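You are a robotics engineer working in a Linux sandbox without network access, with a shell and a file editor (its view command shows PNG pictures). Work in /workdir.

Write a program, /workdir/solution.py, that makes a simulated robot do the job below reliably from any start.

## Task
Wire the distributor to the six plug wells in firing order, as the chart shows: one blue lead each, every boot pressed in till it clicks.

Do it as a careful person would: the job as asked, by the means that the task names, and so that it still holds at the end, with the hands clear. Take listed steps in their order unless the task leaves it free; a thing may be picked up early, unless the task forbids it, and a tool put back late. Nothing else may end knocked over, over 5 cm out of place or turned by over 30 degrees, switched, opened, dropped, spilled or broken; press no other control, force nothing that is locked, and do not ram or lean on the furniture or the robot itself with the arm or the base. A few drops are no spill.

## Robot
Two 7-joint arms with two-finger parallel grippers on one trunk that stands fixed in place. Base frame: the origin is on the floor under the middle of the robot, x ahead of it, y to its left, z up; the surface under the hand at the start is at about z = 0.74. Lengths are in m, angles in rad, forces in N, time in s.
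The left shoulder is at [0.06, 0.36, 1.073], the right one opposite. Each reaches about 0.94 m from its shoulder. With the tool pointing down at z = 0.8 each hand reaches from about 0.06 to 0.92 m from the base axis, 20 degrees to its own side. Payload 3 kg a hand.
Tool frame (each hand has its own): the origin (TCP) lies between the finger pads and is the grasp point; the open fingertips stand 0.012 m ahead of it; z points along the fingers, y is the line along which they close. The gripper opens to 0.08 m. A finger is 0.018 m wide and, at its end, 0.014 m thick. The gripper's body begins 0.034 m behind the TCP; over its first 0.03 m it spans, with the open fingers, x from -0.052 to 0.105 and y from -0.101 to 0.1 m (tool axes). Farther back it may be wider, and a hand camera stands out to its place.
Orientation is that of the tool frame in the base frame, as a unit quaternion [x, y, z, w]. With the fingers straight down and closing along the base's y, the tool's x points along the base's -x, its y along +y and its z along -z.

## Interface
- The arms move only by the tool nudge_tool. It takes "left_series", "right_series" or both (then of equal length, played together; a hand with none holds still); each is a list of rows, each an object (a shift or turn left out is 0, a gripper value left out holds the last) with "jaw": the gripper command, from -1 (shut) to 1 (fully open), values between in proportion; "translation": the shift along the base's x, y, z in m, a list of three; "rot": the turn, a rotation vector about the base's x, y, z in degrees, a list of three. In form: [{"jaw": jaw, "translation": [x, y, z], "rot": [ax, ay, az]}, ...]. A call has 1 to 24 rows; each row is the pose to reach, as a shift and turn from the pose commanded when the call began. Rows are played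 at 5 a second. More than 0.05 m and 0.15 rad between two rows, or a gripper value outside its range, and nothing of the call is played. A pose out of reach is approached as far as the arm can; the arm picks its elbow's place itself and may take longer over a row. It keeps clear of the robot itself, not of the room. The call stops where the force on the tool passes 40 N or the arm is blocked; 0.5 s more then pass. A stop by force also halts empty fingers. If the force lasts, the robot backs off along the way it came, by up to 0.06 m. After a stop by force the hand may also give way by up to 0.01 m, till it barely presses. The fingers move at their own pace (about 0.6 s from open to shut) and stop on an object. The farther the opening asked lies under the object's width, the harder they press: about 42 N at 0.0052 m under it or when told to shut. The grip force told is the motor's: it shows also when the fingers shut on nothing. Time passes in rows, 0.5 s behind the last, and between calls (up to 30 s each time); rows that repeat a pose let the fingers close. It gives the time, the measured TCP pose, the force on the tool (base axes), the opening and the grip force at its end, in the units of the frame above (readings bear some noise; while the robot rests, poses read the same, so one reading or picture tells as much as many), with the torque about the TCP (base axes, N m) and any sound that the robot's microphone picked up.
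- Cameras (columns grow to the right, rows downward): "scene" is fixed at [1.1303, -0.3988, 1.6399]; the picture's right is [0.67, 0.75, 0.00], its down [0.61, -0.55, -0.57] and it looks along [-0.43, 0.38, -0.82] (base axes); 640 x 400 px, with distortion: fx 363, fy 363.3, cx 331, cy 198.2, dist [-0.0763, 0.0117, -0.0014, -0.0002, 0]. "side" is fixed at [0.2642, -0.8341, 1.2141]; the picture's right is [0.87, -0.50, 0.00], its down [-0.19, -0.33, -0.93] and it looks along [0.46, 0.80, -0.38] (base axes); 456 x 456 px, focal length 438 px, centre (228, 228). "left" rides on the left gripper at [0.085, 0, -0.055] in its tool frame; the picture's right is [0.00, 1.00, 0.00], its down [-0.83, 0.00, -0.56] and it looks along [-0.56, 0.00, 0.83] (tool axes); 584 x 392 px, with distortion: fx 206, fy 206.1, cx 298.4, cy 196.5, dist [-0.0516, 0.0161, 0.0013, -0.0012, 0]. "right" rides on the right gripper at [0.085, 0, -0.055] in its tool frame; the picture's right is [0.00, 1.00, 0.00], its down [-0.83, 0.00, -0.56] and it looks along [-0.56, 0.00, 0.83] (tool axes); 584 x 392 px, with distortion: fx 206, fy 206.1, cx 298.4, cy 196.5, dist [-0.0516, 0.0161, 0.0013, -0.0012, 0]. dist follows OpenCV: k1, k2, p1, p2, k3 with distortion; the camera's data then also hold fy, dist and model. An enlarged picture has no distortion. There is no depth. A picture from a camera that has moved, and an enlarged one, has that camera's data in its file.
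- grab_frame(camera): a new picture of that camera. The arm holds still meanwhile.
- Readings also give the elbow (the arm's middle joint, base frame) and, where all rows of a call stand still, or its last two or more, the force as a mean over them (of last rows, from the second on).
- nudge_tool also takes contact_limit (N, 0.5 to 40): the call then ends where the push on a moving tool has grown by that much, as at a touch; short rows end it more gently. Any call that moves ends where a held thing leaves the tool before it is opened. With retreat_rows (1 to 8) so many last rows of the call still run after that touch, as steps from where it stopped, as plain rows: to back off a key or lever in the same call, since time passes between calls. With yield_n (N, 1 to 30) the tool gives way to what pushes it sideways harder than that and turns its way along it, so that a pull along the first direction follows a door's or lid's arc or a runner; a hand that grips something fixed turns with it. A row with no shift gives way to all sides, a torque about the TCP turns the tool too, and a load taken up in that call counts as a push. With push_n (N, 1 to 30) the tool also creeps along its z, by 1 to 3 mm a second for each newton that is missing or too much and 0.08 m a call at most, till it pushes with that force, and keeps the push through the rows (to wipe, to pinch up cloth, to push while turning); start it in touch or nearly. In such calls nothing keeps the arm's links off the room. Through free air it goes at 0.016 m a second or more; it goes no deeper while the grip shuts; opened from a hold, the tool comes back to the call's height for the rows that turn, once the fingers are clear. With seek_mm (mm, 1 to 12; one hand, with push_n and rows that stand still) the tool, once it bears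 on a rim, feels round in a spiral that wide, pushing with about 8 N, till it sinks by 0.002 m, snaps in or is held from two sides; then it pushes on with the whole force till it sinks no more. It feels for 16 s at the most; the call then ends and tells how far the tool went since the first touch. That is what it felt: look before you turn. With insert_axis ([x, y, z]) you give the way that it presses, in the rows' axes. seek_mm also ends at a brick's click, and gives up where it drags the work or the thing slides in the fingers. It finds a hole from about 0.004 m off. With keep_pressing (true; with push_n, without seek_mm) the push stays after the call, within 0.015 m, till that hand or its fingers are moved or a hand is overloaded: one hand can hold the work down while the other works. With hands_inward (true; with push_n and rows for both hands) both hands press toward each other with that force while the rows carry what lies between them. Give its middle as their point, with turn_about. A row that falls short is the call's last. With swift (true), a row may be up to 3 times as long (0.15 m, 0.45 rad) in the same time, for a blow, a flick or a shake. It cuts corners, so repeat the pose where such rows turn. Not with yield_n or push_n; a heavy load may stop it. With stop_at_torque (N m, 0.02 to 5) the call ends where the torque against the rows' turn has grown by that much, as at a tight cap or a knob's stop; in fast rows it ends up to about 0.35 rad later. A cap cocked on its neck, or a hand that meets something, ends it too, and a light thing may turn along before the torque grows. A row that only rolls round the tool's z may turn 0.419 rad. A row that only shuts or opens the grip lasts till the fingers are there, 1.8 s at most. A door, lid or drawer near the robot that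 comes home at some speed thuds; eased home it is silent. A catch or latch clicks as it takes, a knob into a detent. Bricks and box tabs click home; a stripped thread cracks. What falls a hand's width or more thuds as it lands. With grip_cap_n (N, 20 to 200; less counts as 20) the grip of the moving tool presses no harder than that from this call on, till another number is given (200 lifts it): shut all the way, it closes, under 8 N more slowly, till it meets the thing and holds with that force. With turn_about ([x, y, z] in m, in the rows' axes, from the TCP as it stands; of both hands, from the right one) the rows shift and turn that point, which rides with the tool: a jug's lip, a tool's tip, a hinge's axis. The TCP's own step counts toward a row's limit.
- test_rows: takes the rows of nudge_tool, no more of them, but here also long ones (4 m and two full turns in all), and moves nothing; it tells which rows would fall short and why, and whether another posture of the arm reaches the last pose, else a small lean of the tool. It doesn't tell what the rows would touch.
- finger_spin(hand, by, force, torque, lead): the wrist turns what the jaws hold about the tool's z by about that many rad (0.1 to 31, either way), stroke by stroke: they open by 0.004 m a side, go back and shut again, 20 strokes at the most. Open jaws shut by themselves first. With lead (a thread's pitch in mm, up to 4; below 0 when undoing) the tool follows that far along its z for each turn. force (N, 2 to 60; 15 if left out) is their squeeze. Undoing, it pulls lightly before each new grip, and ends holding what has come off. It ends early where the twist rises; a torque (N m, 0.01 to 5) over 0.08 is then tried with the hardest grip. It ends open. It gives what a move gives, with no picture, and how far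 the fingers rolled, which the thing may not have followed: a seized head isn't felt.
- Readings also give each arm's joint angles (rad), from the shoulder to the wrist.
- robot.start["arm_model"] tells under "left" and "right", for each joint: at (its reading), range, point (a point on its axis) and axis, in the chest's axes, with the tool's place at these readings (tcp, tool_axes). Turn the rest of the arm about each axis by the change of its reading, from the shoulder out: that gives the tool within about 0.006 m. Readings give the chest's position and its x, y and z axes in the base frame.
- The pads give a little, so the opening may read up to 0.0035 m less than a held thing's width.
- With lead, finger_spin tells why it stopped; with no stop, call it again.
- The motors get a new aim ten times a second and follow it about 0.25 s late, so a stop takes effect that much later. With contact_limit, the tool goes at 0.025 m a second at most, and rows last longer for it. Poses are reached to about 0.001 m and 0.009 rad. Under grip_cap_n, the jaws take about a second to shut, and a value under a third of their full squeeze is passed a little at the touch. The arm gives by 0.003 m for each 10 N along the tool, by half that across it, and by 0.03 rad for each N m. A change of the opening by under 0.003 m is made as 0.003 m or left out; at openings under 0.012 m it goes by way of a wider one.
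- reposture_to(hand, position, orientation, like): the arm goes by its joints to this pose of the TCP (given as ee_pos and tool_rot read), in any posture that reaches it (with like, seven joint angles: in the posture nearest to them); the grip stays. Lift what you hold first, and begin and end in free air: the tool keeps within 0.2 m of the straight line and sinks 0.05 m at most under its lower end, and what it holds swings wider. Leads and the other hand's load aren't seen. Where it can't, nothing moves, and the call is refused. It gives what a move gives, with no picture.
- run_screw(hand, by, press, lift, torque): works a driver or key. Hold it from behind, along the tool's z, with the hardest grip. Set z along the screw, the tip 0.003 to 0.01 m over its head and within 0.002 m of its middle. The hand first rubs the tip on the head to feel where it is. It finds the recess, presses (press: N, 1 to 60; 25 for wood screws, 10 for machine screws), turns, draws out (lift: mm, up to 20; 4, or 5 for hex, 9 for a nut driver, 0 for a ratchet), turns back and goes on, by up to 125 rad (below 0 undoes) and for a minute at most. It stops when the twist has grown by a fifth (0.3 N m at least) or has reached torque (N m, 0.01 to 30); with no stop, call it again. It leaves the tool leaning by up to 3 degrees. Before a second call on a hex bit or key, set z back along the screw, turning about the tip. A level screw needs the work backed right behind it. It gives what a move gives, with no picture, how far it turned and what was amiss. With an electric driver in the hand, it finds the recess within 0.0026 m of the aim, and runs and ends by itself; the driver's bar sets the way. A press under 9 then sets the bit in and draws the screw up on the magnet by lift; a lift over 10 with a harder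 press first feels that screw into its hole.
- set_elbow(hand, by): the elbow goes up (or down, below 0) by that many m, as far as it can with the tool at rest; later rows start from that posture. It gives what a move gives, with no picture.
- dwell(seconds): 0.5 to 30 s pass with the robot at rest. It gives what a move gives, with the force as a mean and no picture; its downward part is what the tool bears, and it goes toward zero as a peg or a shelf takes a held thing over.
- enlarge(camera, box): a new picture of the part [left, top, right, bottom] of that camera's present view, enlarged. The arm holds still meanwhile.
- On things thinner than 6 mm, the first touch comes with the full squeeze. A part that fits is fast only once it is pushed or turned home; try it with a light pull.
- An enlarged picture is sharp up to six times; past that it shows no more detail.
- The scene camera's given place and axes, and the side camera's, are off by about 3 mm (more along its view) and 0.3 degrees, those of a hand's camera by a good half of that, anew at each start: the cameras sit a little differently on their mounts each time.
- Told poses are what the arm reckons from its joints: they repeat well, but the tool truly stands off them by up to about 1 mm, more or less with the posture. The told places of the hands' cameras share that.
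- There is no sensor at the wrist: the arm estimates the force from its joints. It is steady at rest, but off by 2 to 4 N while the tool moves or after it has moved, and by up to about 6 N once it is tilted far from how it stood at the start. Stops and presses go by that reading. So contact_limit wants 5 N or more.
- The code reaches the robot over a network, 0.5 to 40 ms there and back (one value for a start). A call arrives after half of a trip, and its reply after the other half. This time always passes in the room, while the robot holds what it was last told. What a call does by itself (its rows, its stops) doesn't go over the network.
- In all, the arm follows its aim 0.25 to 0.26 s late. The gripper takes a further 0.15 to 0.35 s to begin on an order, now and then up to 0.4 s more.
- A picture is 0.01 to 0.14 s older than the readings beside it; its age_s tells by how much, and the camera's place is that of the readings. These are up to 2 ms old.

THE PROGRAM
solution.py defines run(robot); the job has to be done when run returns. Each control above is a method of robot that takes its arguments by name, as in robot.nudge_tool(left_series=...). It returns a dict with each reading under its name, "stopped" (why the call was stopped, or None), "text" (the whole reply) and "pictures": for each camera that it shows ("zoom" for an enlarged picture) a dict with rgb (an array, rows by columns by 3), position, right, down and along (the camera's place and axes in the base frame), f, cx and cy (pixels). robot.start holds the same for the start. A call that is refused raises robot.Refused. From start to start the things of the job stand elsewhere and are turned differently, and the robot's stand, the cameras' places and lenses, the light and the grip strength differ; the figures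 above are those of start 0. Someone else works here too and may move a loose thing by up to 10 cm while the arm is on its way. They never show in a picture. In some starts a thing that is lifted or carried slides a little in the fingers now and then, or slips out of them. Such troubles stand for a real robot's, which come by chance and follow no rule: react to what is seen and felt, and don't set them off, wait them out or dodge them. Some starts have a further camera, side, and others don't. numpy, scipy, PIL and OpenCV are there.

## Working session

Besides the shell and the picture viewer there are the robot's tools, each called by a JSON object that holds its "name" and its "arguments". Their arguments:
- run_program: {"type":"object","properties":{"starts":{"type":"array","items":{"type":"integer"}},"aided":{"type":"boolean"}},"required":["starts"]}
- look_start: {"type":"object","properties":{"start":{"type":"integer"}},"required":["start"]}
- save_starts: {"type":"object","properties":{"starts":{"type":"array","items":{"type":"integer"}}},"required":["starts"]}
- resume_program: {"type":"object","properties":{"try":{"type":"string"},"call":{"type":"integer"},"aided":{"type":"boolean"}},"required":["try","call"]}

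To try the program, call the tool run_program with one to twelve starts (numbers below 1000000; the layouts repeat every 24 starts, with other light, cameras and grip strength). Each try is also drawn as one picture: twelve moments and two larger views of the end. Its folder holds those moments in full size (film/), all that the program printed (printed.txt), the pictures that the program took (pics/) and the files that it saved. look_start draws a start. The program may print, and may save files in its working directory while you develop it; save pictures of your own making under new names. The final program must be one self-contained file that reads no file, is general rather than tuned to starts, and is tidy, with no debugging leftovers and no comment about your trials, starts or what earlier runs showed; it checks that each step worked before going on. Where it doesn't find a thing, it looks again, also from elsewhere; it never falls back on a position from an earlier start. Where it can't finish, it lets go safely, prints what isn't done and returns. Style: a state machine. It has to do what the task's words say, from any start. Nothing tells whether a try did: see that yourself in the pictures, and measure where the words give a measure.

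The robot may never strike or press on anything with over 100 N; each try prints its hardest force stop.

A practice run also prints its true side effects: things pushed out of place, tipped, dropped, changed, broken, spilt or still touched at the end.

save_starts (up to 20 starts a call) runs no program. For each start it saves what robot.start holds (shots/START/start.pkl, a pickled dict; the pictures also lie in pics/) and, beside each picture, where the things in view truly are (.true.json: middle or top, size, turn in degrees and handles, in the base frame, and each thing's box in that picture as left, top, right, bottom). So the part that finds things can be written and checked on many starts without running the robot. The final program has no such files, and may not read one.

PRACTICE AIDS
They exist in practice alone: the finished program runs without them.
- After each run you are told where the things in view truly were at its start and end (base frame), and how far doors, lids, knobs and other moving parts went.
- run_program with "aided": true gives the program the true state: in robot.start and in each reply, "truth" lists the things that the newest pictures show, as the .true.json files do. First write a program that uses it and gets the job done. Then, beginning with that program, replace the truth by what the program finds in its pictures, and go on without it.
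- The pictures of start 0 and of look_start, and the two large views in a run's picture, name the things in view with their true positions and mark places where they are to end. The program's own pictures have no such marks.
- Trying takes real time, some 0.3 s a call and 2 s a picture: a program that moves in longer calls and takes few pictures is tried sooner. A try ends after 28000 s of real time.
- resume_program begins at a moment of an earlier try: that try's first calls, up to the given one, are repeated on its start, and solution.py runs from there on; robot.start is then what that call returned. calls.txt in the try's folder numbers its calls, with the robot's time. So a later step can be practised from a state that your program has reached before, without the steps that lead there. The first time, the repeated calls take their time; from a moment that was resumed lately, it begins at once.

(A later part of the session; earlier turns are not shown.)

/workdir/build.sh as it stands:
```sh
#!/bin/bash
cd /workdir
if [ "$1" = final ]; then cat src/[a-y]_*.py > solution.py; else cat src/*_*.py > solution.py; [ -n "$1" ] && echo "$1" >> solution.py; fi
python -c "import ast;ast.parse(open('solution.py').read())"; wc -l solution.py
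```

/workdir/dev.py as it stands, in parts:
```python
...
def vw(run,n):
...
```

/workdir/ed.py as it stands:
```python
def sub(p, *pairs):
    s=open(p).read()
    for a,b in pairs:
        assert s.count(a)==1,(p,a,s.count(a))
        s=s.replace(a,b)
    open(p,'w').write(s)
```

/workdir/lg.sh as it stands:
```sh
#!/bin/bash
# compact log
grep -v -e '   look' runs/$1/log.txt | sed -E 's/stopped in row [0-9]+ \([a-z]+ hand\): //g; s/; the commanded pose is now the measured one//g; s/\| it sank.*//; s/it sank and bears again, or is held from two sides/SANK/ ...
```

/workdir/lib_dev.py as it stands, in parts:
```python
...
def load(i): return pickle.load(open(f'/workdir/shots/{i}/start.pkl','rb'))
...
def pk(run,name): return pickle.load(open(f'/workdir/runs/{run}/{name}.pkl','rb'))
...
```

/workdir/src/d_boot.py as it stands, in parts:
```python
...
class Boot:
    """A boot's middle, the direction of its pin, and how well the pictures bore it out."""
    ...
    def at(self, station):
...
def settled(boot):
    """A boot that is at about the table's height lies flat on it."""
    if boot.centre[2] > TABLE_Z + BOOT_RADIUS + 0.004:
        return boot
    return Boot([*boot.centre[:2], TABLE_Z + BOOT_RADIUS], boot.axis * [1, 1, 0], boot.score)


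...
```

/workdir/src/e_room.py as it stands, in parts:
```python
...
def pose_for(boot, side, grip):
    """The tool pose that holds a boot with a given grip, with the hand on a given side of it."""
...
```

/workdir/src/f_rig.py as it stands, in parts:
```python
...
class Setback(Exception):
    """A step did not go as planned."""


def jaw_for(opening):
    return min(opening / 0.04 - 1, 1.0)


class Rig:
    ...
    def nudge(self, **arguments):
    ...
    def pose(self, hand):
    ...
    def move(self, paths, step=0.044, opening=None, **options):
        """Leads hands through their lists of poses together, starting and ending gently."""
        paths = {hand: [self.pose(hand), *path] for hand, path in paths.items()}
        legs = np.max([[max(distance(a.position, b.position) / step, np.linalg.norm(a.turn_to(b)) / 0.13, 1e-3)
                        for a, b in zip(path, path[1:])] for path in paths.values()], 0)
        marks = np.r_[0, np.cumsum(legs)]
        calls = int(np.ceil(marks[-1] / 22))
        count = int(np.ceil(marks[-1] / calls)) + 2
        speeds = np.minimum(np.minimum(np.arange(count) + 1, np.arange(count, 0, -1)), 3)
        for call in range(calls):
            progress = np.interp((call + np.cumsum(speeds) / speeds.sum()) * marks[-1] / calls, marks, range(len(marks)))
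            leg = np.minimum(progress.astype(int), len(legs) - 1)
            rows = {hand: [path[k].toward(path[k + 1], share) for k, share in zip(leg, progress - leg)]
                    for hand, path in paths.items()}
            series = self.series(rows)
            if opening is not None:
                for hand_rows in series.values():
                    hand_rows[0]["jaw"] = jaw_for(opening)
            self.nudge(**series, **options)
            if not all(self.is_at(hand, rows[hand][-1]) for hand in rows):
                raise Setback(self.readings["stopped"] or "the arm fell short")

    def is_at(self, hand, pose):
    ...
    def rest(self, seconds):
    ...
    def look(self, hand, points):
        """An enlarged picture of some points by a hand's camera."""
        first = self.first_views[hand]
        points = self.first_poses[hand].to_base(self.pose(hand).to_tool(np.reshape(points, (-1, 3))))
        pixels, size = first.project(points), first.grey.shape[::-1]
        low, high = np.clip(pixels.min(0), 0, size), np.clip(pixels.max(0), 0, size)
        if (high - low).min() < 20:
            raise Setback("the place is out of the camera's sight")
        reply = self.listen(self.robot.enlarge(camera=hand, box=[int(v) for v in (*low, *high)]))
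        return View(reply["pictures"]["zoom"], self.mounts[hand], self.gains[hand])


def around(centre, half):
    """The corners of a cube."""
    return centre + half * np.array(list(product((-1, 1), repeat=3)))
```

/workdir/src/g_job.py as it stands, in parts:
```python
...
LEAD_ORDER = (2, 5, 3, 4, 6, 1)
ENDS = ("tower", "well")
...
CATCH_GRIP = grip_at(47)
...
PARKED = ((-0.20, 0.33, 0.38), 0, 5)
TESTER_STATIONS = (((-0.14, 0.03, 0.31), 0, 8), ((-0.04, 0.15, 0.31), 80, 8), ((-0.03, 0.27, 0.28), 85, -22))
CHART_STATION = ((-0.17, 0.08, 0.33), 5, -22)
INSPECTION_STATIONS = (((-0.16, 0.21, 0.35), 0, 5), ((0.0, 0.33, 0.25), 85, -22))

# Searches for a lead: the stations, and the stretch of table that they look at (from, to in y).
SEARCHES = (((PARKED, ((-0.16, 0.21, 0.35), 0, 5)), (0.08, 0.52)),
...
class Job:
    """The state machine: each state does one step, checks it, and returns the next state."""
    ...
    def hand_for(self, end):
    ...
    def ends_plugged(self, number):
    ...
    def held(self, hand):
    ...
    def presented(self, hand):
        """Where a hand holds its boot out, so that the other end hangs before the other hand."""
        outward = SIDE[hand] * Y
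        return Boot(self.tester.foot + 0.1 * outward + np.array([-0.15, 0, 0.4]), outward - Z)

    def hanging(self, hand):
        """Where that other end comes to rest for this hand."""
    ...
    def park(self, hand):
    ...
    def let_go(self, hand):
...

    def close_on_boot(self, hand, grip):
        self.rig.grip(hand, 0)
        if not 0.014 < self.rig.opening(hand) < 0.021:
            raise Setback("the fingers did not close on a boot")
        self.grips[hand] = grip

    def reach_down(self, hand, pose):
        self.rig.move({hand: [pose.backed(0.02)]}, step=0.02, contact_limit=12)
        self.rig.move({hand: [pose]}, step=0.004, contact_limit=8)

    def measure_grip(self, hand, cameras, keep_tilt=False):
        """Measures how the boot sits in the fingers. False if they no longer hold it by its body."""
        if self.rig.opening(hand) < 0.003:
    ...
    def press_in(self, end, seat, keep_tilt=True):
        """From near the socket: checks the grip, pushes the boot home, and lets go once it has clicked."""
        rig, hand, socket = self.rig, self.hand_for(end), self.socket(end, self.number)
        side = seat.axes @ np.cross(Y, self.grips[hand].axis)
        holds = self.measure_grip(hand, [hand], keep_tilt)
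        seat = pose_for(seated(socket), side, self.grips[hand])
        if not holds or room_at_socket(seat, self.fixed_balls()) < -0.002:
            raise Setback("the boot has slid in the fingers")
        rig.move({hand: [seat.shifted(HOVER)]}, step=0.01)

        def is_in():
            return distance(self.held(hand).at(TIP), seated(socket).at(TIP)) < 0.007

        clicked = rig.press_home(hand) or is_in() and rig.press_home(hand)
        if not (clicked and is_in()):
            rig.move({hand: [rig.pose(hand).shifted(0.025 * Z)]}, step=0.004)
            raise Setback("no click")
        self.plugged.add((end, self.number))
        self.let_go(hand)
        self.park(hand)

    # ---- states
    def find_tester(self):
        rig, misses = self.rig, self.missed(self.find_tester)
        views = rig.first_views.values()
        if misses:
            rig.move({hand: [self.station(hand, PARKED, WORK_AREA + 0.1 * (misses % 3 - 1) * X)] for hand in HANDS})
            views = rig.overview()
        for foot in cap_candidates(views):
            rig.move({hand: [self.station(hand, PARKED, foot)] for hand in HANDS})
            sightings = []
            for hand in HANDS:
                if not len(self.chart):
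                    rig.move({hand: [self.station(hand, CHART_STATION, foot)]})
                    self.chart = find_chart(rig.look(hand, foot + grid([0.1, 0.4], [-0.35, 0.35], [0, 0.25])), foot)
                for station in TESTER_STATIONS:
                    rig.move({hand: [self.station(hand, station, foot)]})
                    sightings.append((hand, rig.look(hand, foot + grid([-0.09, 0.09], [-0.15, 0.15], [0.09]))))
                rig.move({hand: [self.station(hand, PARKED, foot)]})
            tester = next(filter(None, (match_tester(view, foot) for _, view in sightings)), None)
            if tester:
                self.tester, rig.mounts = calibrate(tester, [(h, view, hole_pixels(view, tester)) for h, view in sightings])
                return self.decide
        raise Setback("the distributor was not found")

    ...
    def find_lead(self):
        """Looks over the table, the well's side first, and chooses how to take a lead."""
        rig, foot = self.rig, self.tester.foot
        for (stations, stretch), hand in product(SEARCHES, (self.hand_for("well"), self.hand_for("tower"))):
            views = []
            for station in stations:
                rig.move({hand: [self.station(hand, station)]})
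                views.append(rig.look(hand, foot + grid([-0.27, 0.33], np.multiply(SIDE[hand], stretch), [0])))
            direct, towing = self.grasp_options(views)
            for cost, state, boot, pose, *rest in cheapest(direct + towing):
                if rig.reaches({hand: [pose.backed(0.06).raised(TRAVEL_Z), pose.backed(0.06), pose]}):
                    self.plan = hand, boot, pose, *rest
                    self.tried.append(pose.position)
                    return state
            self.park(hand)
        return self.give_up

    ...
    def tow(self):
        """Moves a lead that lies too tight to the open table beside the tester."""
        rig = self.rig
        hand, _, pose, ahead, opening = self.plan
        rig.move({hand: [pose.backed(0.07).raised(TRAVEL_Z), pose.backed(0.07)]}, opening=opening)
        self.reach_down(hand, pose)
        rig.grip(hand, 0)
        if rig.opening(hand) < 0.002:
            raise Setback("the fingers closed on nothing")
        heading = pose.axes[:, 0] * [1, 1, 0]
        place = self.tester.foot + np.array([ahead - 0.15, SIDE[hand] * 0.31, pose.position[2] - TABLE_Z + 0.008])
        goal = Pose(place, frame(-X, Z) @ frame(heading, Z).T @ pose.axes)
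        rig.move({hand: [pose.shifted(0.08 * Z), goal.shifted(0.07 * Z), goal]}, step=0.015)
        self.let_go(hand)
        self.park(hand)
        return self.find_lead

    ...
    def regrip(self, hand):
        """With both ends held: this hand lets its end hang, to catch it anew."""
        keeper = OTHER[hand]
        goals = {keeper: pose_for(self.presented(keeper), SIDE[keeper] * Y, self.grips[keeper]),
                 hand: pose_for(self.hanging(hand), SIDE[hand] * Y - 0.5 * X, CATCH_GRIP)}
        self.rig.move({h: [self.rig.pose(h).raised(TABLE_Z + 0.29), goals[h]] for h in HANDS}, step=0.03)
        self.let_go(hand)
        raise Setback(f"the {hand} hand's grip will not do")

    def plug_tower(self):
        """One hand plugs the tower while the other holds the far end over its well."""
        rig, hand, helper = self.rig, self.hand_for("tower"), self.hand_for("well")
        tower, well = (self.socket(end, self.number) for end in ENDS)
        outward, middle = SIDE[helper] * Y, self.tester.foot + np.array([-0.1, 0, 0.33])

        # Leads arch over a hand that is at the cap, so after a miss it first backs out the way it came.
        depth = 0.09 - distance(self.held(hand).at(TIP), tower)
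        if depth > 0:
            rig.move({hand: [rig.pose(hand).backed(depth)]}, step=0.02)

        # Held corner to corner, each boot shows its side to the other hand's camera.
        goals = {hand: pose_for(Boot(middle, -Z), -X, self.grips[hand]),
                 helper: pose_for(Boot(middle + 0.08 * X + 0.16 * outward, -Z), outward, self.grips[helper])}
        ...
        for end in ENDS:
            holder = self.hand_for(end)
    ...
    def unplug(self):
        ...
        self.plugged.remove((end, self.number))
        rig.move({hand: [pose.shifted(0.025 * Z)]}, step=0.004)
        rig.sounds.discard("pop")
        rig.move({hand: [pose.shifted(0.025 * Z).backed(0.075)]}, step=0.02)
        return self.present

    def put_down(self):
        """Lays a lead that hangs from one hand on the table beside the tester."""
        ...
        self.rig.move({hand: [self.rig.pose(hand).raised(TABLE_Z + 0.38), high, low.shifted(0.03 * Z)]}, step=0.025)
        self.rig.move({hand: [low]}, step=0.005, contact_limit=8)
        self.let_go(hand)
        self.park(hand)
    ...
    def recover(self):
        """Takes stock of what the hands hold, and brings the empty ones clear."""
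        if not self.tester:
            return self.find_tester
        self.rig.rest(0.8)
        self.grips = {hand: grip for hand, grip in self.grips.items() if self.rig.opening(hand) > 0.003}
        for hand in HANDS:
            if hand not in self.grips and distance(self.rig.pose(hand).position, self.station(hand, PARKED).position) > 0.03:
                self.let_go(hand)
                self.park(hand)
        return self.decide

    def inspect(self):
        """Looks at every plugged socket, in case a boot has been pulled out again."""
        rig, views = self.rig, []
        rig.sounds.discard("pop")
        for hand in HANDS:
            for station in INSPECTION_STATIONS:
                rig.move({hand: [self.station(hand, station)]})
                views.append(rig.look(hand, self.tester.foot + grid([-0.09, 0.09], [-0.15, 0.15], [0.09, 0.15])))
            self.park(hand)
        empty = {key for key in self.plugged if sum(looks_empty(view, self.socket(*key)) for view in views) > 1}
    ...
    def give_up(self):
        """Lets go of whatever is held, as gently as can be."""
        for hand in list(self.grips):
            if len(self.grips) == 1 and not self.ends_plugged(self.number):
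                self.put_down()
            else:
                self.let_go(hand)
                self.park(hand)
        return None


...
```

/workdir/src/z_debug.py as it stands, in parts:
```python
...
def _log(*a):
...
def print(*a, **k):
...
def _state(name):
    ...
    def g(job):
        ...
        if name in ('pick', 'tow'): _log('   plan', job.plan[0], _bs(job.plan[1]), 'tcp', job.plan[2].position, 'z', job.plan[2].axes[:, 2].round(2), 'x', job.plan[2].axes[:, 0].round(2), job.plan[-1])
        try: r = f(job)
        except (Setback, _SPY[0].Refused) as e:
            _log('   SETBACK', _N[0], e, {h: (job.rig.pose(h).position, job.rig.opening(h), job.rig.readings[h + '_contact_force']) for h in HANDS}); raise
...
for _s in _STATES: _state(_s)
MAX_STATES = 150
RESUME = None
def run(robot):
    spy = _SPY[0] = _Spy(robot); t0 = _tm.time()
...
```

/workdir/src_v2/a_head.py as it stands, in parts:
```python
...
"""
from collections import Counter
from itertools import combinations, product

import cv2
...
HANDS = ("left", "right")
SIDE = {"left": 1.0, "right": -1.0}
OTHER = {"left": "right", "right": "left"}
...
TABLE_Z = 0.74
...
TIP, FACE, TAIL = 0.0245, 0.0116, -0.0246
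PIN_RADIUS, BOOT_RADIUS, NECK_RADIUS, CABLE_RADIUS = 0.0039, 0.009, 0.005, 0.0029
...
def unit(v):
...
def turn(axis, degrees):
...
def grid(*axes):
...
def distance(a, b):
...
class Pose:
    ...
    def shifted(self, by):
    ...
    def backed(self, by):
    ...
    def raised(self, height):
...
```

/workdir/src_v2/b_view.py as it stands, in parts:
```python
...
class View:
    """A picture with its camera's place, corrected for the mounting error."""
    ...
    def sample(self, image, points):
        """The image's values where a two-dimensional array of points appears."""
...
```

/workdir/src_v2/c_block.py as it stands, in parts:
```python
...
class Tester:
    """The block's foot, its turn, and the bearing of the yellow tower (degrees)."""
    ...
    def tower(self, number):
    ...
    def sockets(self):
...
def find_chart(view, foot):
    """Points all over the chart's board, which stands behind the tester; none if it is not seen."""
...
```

```bash
cd /workdir && python - <<'EOF'
from dev import *
import re
Ls=pickle.load(open('layouts.pkl','rb'))
print({k:tuple(v[0][:2].round(2)) for k,v in Ls.items()})
for d in sorted(glob.glob('runs/01[5679]_*')):
    s=int(d.split('start')[1]); B=np.array([t['centre'] for t in Ls[s%24][1] if t['name']=='lead boot'])
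    out=[]
    for l in open(d+'/log.txt'):
        if l.startswith('== tow') or 'SETBACK' in l: out.append('|T' if 'tow' in l else '|S')
        if l.startswith('   lying'):
            c=np.array([float(x) for x in re.search(r'\[(.*?)\]',l).group(1).split()]); out.append('%d'%(1000*distance(B[:,:2],c[:2]).min()))
    print(d[5:],' '.join(out)[:80])
EOF
```

```text
{0: (np.float64(0.73), np.float64(-0.02)), 1: (np.float64(0.53), np.float64(-0.07)), 2: (np.float64(0.73), np.float64(-0.07)), 3: (np.float64(0.62), np.float64(-0.02)), 4: (np.float64(0.62), np.float64(0.03)), 5: (np.float64(0.63), np.float64(-0.07)), 6: (np.float64(0.73), np.float64(0.08)), 7: (np.float64(0.62), np.float64(-0.13)), 8: (np.float64(0.62), np.float64(0.02)), 9: (np.float64(0.53), np.float64(-0.02)), 10: (np.float64(0.63), np.float64(-0.02)), 11: (np.float64(0.53), np.float64(0.02)), 12: (np.float64(0.63), np.float64(-0.07)), 13: (np.float64(0.67), np.float64(0.03)), 14: (np.float64(0.53), np.float64(-0.07)), 15: (np.float64(0.58), np.float64(-0.02)), 16: (np.float64(0.53), np.float64(-0.12)), 17: (np.float64(0.53), np.float64(-0.02)), 18: (np.float64(0.62), np.float64(-0.12)), 19: (np.float64(0.53), np.float64(-0.02)), 20: (np.float64(0.59), np.float64(0.02)), 21: (np.float64(0.62), np.float64(0.03)), 22: (np.float64(0.58), np.float64(0.08)), 23: (np.float64(0.67), np.float64(-0.02))}
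015_start0 2 50 1 1 2 1
015_start14 0 165 1 1 2 0
016_start25 1 1 1 143 |T 59 |T 36
016_start28 1 1 1 126 |T 78 1
016_start31 1 1 1 122 |T 51 1
016_start35 1 162 0 1 |T 83 1
017_start26 1 0 1 150 0 3
017_start27 0 1 |S |S |S 1 97 2 |S |S |S |S |S |S |S |S |S |S |S |S |S |S |S |S 1 |S 16 |S |
017_start29 1 82 1 0 0 1
017_start30 1 1 |S |S |S |S 1 116 1 |S 192 |S |T 57 |S 1 |S 0 |S |T 81 |S |S |S |S |S |S |S 
017_start32 1 0 0 84 0 0
017_start33 1 1 |S |S |S |S 1 100 |S 2 0 |S
017_start34 1 |S |S |S |S |S |S |S |S |S |S |S |S |S |S |S |S |S |S |S |S |S |S |S |S |S |S 
017_start36 0 88 0 1 1 0
017_start37 0 1 1 76 1 1
017_start39 1 1 1 106 0 1
017_start41 1 0 1 93 1 175 |S 175
017_start45 1 1 1 98 |T 45 |T 22
019_start40 1 0 |S |S |S 1 |S |S |S |S |S |S |S |S |S |S |S 122 |S |S |S 53 |S |S |S |S |S |
019_start42 0 0 1 1 67 0
019_start43 0 77 1 0 |T 36 |T 98
019_start44 1 1 1 60 1 1
019_start46 1 1 1 120 1 1
019_start47 0 0 1 117 1 1
019_start51 1 1 1 98 1 1
019_start54 0 0 0 117 0 |T 58
019_start57 0 0 0 100 0 0
019_start58 1 92 1 |S 5 1 |T 14 1
019_start62 1 165 1 0 0 1
019_start65 1 1 1 |S 94 1 37
```

```bash
cd /workdir && ./lg.sh 017_start41 170 | grep -e '== find_lead' -e '   boot' -e plan -e lying -e SETB -e '!.*[hl]e[af]' | grep -v snap | head -50; cat runs/017_start41/printed.txt | head
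```

```text
== find_lead lead 2 call 17 t 26
   boot [ 0.3939 -0.4201  0.7481] [-0.96 -0.27  0.05] 0.83
   boot [ 0.485  -0.4551  0.7475] [-0.55 -0.83  0.02] 0.82
   boot [ 0.4707 -0.3161  0.7484] [-1.    0.    0.03] 0.75
   boot [ 0.6775 -0.231   0.7499] [0.75 0.66 0.02] 0.59
   plan right [ 0.4707 -0.3161  0.749 ] [-1.  0.  0.] 0.75 tcp [ 0.4772 -0.3161  0.757 ] z [-0.67  0.   -0.74] x [-0.74  0.    0.67] 0.036
   lying [ 0.4702 -0.3156  0.7491] [-1.   -0.01 -0.  ] 0.92 moved [-0.0005  0.0005  0.0001]
   boot [0.3897 0.0881 1.0097] [ 0.04  0.42 -0.91] 0.97
== find_lead lead 5 call 60 t 93
   boot [0.3386 0.3366 0.7479] [-0.99 -0.15  0.05] 0.81
   boot [0.3362 0.2433 0.7478] [-1.   -0.04  0.04] 0.80
   boot [0.3607 0.1935 0.7477] [-1.   -0.02  0.06] 0.78
   boot [0.6374 0.2555 0.7475] [ 1.    0.04 -0.  ] 0.55
   boot [0.6363 0.3793 0.748 ] [0.99 0.16 0.01] 0.54
   boot [0.6625 0.2137 0.7471] [0.99 0.11 0.  ] 0.50
   plan left [0.3362 0.2433 0.749 ] [-1.   -0.04  0.  ] 0.80 tcp [0.3427 0.2436 0.757 ] z [-0.67 -0.03 -0.74] x [-0.74 -0.03  0.67] 0.036
   lying [0.3354 0.244  0.749 ] [-1.   -0.05  0.  ] 0.93 moved [-0.0008  0.0007  0.    ]
   boot [ 0.3939 -0.1289  1.0107] [ 0.05 -0.42 -0.91] 0.97
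== find_lead lead 3 call 103 t 162
   boot [ 0.3941 -0.4198  0.7485] [-0.96 -0.29  0.02] 0.83
   boot [ 0.4884 -0.4351  0.7496] [-0.87 -0.49  0.  ] 0.80
   boot [ 0.6825 -0.336   0.7483] [0.96 0.29 0.03] 0.52
   plan right [ 0.3941 -0.4198  0.749 ] [-0.96 -0.29  0.  ] 0.83 tcp [ 0.4004 -0.4179  0.757 ] z [-0.64 -0.19 -0.74] x [-0.71 -0.21  0.67] 0.036
   lying [ 0.3941 -0.4195  0.749 ] [-0.96 -0.28 -0.  ] 0.95 moved [-0.0001  0.0003  0.    ]
   boot [0.3983 0.0743 0.9931] [ 0.07  0.36 -0.93] 0.98
== find_lead lead 4 call 146 t 227
   boot [0.3387 0.3365 0.7488] [-0.99 -0.14  0.04] 0.80
   boot [0.3606 0.1937 0.7484] [-1.   -0.02  0.04] 0.79
   boot [0.6353 0.379  0.7488] [0.99 0.16 0.  ] 0.57
   boot [0.6605 0.2139 0.7492] [ 0.99  0.11 -0.  ] 0.50
   plan left [0.3387 0.3365 0.749 ] [-0.99 -0.14  0.  ] 0.80 tcp [0.3452 0.3374 0.757 ] z [-0.66 -0.1  -0.74] x [-0.74 -0.11  0.67] 0.036
   lying [0.3379 0.3372 0.749 ] [-0.99 -0.15 -0.  ] 0.93 moved [-0.0008  0.0007  0.    ]
   boot [ 0.3876 -0.1264  0.9887] [ 0.04 -0.39 -0.92] 0.96
   boot [ 0.5209 -0.0529  0.9552] [ 0.65  0.4  -0.64] 0.43
== find_lead lead 6 call 189 t 295
   boot [0.3604 0.1936 0.7485] [-1.   -0.02  0.04] 0.78
   boot [0.6608 0.2138 0.7488] [0.99 0.11 0.  ] 0.51
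   plan left [0.3604 0.1936 0.749 ] [-1.   -0.02  0.  ] 0.78 tcp [0.3669 0.1938 0.757 ] z [-0.5  -0.01 -0.87] x [-0.87 -0.02  0.5 ] 0.036
   lying [0.3601 0.1942 0.749 ] [-1.   -0.03  0.  ] 0.90 moved [-0.0003  0.0006 -0.    ]
   boot [ 0.3921 -0.1289  1.0105] [ 0.05 -0.41 -0.91] 0.94
== find_lead lead 1 call 232 t 363
   boot [ 0.3442 -0.1905  0.7511] [-0.92 -0.13 -0.37] 0.79
   plan right [ 0.3442 -0.1905  0.749 ] [-0.99 -0.14 -0.  ] 0.79 tcp [ 0.3507 -0.1896  0.757 ] z [-0.5  -0.07 -0.87] x [-0.86 -0.12  0.5 ] 0.036
   lying [ 0.3448 -0.1903  0.7489] [-0.99 -0.13  0.  ] 0.76 moved [ 0.0006  0.0002 -0.0001]
   SETBACK 240 the force on the tool changed by as much as was asked; the commanded pose now lies on the row's line, as far along as the tool got {'left': (([0.4099, 0.31
== find_lead lead 1 call 244 t 377
   boot [ 0.3392 -0.1967  0.7518] [-0.92 -0.18 -0.34] 0.78
   plan right [ 0.3392 -0.1967  0.749 ] [-0.98 -0.19 -0.  ] 0.78 tcp [ 0.3456 -0.1955  0.757 ] z [-0.49 -0.1  -0.87] x [-0.85 -0.17  0.5 ] 0.036
   lying [ 0.3402 -0.196   0.7491] [-0.98 -0.2  -0.  ] 0.78 moved [0.0009 0.0008 0.0001]
   boot [0.3872 0.0859 1.0276] [ 0.01  0.48 -0.88] 0.91
Setback in pick: stopped in row 4 (right hand): the force on the tool changed by as much as was asked; the commanded pose now lies on the row's line, as far along as the tool got
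All six leads are plugged in.
plugged 12 states 41 real 930
```

```bash
cd /workdir && python - <<'EOF'
from ed import sub
sub('src/a_head.py',("from collections import Counter\n","from collections import Counter\nfrom contextlib import suppress\n"))
sub('src/d_boot.py',
('''    """A boot that is at about the table's height lies flat on it."""
    if boot.centre[2] > TABLE_Z + BOOT_RADIUS + 0.004:
''','''    """A boot that is nearly level and at about the table's height lies flat on it."""
    if boot.centre[2] > TABLE_Z + BOOT_RADIUS + 0.004 or abs(boot.axis[2]) > 0.2:
'''))
sub('src/f_rig.py',
('''    """A step did not go as planned."""
''','''    """A step did not go as planned."""


class OutOfReach(Setback):
    """An arm went only part of the way."""
'''),
('''                raise Setback(self.readings["stopped"] or "the arm fell short")
''','''                raise Setback(self.readings["stopped"]) if self.readings["stopped"] else OutOfReach("the arm fell short")
'''),
('''        return View(reply["pictures"]["zoom"], self.mounts[hand], self.gains[hand])
''','''        return View(reply["pictures"]["zoom"], self.mounts[hand], self.gains[hand])

    def look_from(self, hand, station, points, **options):
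        """The same from a station, or from as near to it as the arm gets."""
        with suppress(OutOfReach):
            self.move({hand: [station]}, **options)
        return self.look(hand, points)
'''))
sub('src/g_job.py',
('''        outward = SIDE[hand] * Y
        return Boot(self.tester.foot + 0.1 * outward + np.array([-0.15, 0, 0.4]), outward - Z)
''','''        outward = SIDE[hand] * Y
        return Boot((self.tester.foot[0] - 0.15) * X + 0.1 * outward + (TABLE_Z + 0.4) * Z, outward - Z)
'''),
('''                    rig.move({hand: [self.station(hand, CHART_STATION, foot)]})
                    self.chart = find_chart(rig.look(hand, foot + grid([0.1, 0.4], [-0.35, 0.35], [0, 0.25])), foot)
                for station in TESTER_STATIONS:
                    rig.move({hand: [self.station(hand, station, foot)]})
                    sightings.append((hand, rig.look(hand, foot + grid([-0.09, 0.09], [-0.15, 0.15], [0.09]))))
''','''                    behind = foot + grid([0.1, 0.4], [-0.35, 0.35], [0, 0.25])
                    self.chart = find_chart(rig.look_from(hand, self.station(hand, CHART_STATION, foot), behind), foot)
                sightings += [(hand, rig.look_from(hand, self.station(hand, station, foot), foot + SOCKET_AREA))
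                              for station in TESTER_STATIONS]
'''),
('''            views = []
            for station in stations:
                rig.move({hand: [self.station(hand, station)]})
                views.append(rig.look(hand, foot + grid([-0.27, 0.33], np.multiply(SIDE[hand], stretch), [0])))
''','''            area = foot + grid([-0.27, 0.33], np.multiply(SIDE[hand], stretch), [0])
            views = [rig.look_from(hand, self.station(hand, station), area) for station in stations]
'''),
('''        views = []
        for side in (outward - X, outward):
            rig.move({hand: [pose_for(expected, side, CATCH_GRIP).backed(0.1).shifted((0.04 + wider) * unit(side))]}, opening=0.05)
            if not views:
                rig.rest(3.5)
            views.append(rig.look(hand, around(expected.centre, 0.06 + wider)))
''','''        stations = [pose_for(expected, side, CATCH_GRIP).backed(0.1).shifted((0.04 + wider) * unit(side))
                    for side in (outward - X, outward)]
        rig.rest(3.5)  # the hanging end swings at first
        views = [rig.look_from(hand, station, around(expected.centre, 0.06 + wider), opening=0.05) for station in stations]
'''),
('''        self.rig.move({hand: [low]}, step=0.005, contact_limit=8)
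''','''        with suppress(Setback):  # a touch means that the lead is down
            self.rig.move({hand: [low]}, step=0.005, contact_limit=8)
'''),
('''            for station in INSPECTION_STATIONS:
                rig.move({hand: [self.station(hand, station)]})
                views.append(rig.look(hand, self.tester.foot + grid([-0.09, 0.09], [-0.15, 0.15], [0.09, 0.15])))
''','''            views += [rig.look_from(hand, self.station(hand, station), self.tester.foot + SOCKET_AREA)
                      for station in INSPECTION_STATIONS]
'''),
('''        for hand in list(self.grips):
            if len(self.grips) == 1 and not self.ends_plugged(self.number):
                self.put_down()
            else:
                self.let_go(hand)
                self.park(hand)
        return None
''','''        if not self.tester:
            return None
        if len(self.grips) == 2:
            with suppress(Setback):
                self.hang_from(self.hand_for("well"))
        if len(self.grips) == 1 and not self.ends_plugged(self.number):
            with suppress(Setback):
                self.put_down()
        for hand in HANDS:
            with suppress(Setback):
                self.clear(hand)
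        return None
'''),
('''        for hand in HANDS:
            if hand not in self.grips and distance(self.rig.pose(hand).position, self.station(hand, PARKED).position) > 0.03:
                self.let_go(hand)
                self.park(hand)
''','''        for hand in HANDS:
            if hand not in self.grips:
                self.clear(hand)
'''),
('''    def close_on_boot(self''','''    def clear(self, hand):
        """Empties a hand and brings it out of the way."""
        if distance(self.rig.pose(hand).position, self.station(hand, PARKED).position) > 0.03:
            self.let_go(hand)
            self.park(hand)

    def back_from_cap(self):
        """Leads arch over a hand that is at the cap, so it has to leave the way it came."""
        hand = self.hand_for("tower")
        depth = 0.09 - distance(self.held(hand).at(TIP), self.tester.tower(self.number))
        if depth > 0:
            self.rig.move({hand: [self.rig.pose(hand).backed(depth)]}, step=0.02)

    def hang_from(self, keeper):
        """With both ends held: the other hand lets its end hang."""
        hand = OTHER[keeper]
        goals = {keeper: pose_for(self.presented(keeper), SIDE[keeper] * Y, self.grips[keeper]),
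                 hand: pose_for(self.hanging(hand), SIDE[hand] * Y - 0.5 * X, CATCH_GRIP)}
        self.back_from_cap()
        self.rig.move({h: [self.rig.pose(h).raised(TABLE_Z + 0.29), goals[h]] for h in HANDS}, step=0.03)
        self.let_go(hand)

    def close_on_boot(self'''),
('''        """With both ends held: this hand lets its end hang, to catch it anew."""
        keeper = OTHER[hand]
        goals = {keeper: pose_for(self.presented(keeper), SIDE[keeper] * Y, self.grips[keeper]),
                 hand: pose_for(self.hanging(hand), SIDE[hand] * Y - 0.5 * X, CATCH_GRIP)}
        self.rig.move({h: [self.rig.pose(h).raised(TABLE_Z + 0.29), goals[h]] for h in HANDS}, step=0.03)
        self.let_go(hand)
''','''        """Gives up one hand's grip, for it to catch its end anew."""
        self.hang_from(OTHER[hand])
'''),
('''
        # Leads arch over a hand that is at the cap, so after a miss it first backs out the way it came.
        depth = 0.09 - distance(self.held(hand).at(TIP), tower)
        if depth > 0:
            rig.move({hand: [rig.pose(hand).backed(depth)]}, step=0.02)
''','''        self.back_from_cap()
'''),
('''INSPECTION_STATIONS = (((-0.16, 0.21, 0.35), 0, 5), ((0.0, 0.33, 0.25), 85, -22))
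''','''INSPECTION_STATIONS = (((-0.16, 0.21, 0.35), 0, 5), ((0.0, 0.33, 0.25), 85, -22))
SOCKET_AREA = grid([-0.09, 0.09], [-0.15, 0.15], [0.09])
'''),
('''        self.plugged.add((end, self.number))
        self.let_go(hand)
        self.park(hand)
''','''        self.plugged.add((end, self.number))
        self.clear(hand)
'''),
('''goal.shifted(0.07 * Z), goal]}, step=0.015)
        self.let_go(hand)
        self.park(hand)
''','''goal.shifted(0.07 * Z), goal]}, step=0.015)
        self.clear(hand)
'''),
('''contact_limit=8)
        self.let_go(hand)
        self.park(hand)
''','''contact_limit=8)
        self.clear(hand)
'''))
s=open('src/z_debug.py').read()
s=s.replace("        try: r = f(job)\n","        HOOK(job, name)\n        try: r = f(job)\n")
s=s.replace("MAX_STATES = 150\n","MAX_STATES = 150\ndef HOOK(job, name): pass\n")
open('src/z_debug.py','w').write(s)
EOF
sed -n '/def recover/,/^def run/p' src/g_job.py
```

```text
    def recover(self):
        """Takes stock of what the hands hold, and brings the empty ones clear."""
        if not self.tester:
            return self.find_tester
        self.rig.rest(0.8)
        self.grips = {hand: grip for hand, grip in self.grips.items() if self.rig.opening(hand) > 0.003}
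        for hand in HANDS:
            if hand not in self.grips:
                self.clear(hand)
        return self.decide

    def inspect(self):
        """Looks at every plugged socket, in case a boot has been pulled out again."""
        rig, views = self.rig, []
        rig.sounds.discard("pop")
        for hand in HANDS:
            views += [rig.look_from(hand, self.station(hand, station), self.tester.foot + SOCKET_AREA)
                      for station in INSPECTION_STATIONS]
            self.park(hand)
        empty = {key for key in self.plugged if sum(looks_empty(view, self.socket(*key)) for view in views) > 1}
        if empty:
            self.plugged -= empty
            raise Setback("a boot has come out again")
        return self.decide if len(self.plugged) < len(self.tester.sockets()) else None

    def give_up(self):
        """Lets go of whatever is held, as gently as can be."""
        if not self.tester:
            return None
        if len(self.grips) == 2:
            with suppress(Setback):
                self.hang_from(self.hand_for("well"))
        if len(self.grips) == 1 and not self.ends_plugged(self.number):
            with suppress(Setback):
                self.put_down()
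        for hand in HANDS:
            with suppress(Setback):
                self.clear(hand)
        return None


def run(robot):
```

```bash
cd /workdir && python - <<'EOF'
from ed import sub
s=open('src/g_job.py').read()
old=s[s.index("    def back_from_cap(self):"):s.index("    def hang_from(")]
sub('src/g_job.py',(old,'''    def withdraw(self, end):
        """Draws a held boot out of its socket. At the cap, where leads arch over it, the hand leaves the way it came."""
        hand, socket = self.hand_for(end), self.socket(end, self.number)
        tip = self.held(hand).at(TIP)
        if distance(tip, socket) < 0.07:
            pose = self.rig.pose(hand).shifted(Z * max(socket[2] + 0.012 - tip[2], 0))
            self.rig.move({hand: [pose]}, step=0.004)
            if end == "tower":
                self.rig.move({hand: [pose.backed(0.09 - distance(tip, socket))]}, step=0.02)

'''),
('''        self.back_from_cap()
        self.rig.move({h:''','''        self.rig.move({h:'''),
('''        self.back_from_cap()
''',''),
('''            rig.move({hand: [rig.pose(hand).shifted(0.025 * Z)]}, step=0.004)
            raise Setback("no click")''','''            raise Setback("no click")'''),
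('''        for hand in HANDS:
            if hand not in self.grips:
                self.clear(hand)
        return self.decide
''','''        for hand in HANDS:
            if hand not in self.grips:
                self.clear(hand)
        for end in ENDS:
            if self.grips and self.hand_for(end) in self.grips:
                self.withdraw(end)
        return self.decide
'''),
('''        rig.move({hand: [pose.shifted(0.025 * Z)]}, step=0.004)
        rig.sounds.discard("pop")
        rig.move({hand: [pose.shifted(0.025 * Z).backed(0.075)]}, step=0.02)
''','''        self.withdraw(end)
        rig.sounds.discard("pop")
'''),
('''        if not self.tester:
            return None
        if len(self.grips) == 2:
            with suppress(Setback):
''','''        if not self.tester:
            return None
        with suppress(Setback):
            self.recover()
            if len(self.grips) == 2:
'''),
('''        if len(self.grips) == 1 and not self.ends_plugged(self.number):
            with suppress(Setback):
                self.put_down()''','''            if self.grips and not self.ends_plugged(self.number):
                self.put_down()'''))
EOF
cat > t24.py <<'EOF'
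from dev import *
import re
full=[];emp=[]
for d in sorted(glob.glob('runs/01[5679]_*')):
    run=d[5:]; L=open(d+'/log.txt').read().split('\n')
    for i,l in enumerate(L):
        m=re.match(r'== inspect lead \w+ call (\d+)',l)
        if m and run not in ('017_start27','017_start30','017_start33'):
            T=Tester(*pk(run,'state%03d'%int(m.group(1)))['tester'])
            ns=[int(x.split()[1]) for x in L[i+1:i+12] if x.startswith('   look')][:4]
            R=[]
            for n in ns:
                v=vw(run,n); red=np.ascontiguousarray(v.rgb[...,0])
                R.append([np.median(v.sample(red,s+np.array([[turn(Z,a)@X*0.007 for a in range(0,360,30)]])))/np.percentile(red,75) for s in T.sockets()])
            full.append(np.sort(R,0)[-2])
    T=Tester(*pk(run,'state017')['tester']) if os.path.exists(d+'/state017.pkl') else None
full=np.array(full); print(len(full),'second highest ratio, per socket max',full.max(0).round(2))
EOF
python t24.py
```

```text
25 second highest ratio, per socket max [0.38 0.37 0.43 0.36 0.33 0.35 0.41 0.39 0.38 0.37 0.37 0.39]
```

```bash
cd /workdir && cat > hook1.txt <<'EOF'
_DONE = set()
def _kind(job):
    seed = int(abs(_SPY[0].start['left_ee_pos'][0]) * 1e4 + _SPY[0].start['pictures']['scene']['rgb'][::40, ::40].sum())
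    return 'ABCDEA'[(LEAD_ORDER.index(job.number) + seed) % 6]
def _drop(job, *hands):
    _log('   FORCED', _kind(job), hands); _DONE.add(job.number)
    job.rig.nudge(**{h + '_series': [{'jaw': 0}, {}, {}] for h in hands})
    job.rig.nudge(**{h + '_series': [{'jaw': -1}, {}, {}, {}] for h in hands})
    raise Setback('forced')
def HOOK(job, name):
    if job.number is None or job.number in _DONE: return
    k = _kind(job)
    if (k, name) in (('A', 'catch'), ('B', 'present'), ('C', 'plug_well')): _drop(job, *job.grips)
    if (k, name) == ('D', 'plug_tower'): _drop(job, job.hand_for('well'))
_pi = Job.press_in
def _press_in(job, end, *a, **k):
    if end == 'tower' and job.number not in _DONE and _kind(job) == 'E': _drop(job, job.hand_for('well'))
    return _pi(job, end, *a, **k)
Job.press_in = _press_in
EOF
./build.sh "$(cat hook1.txt)"
```

```text
1305 solution.py
```

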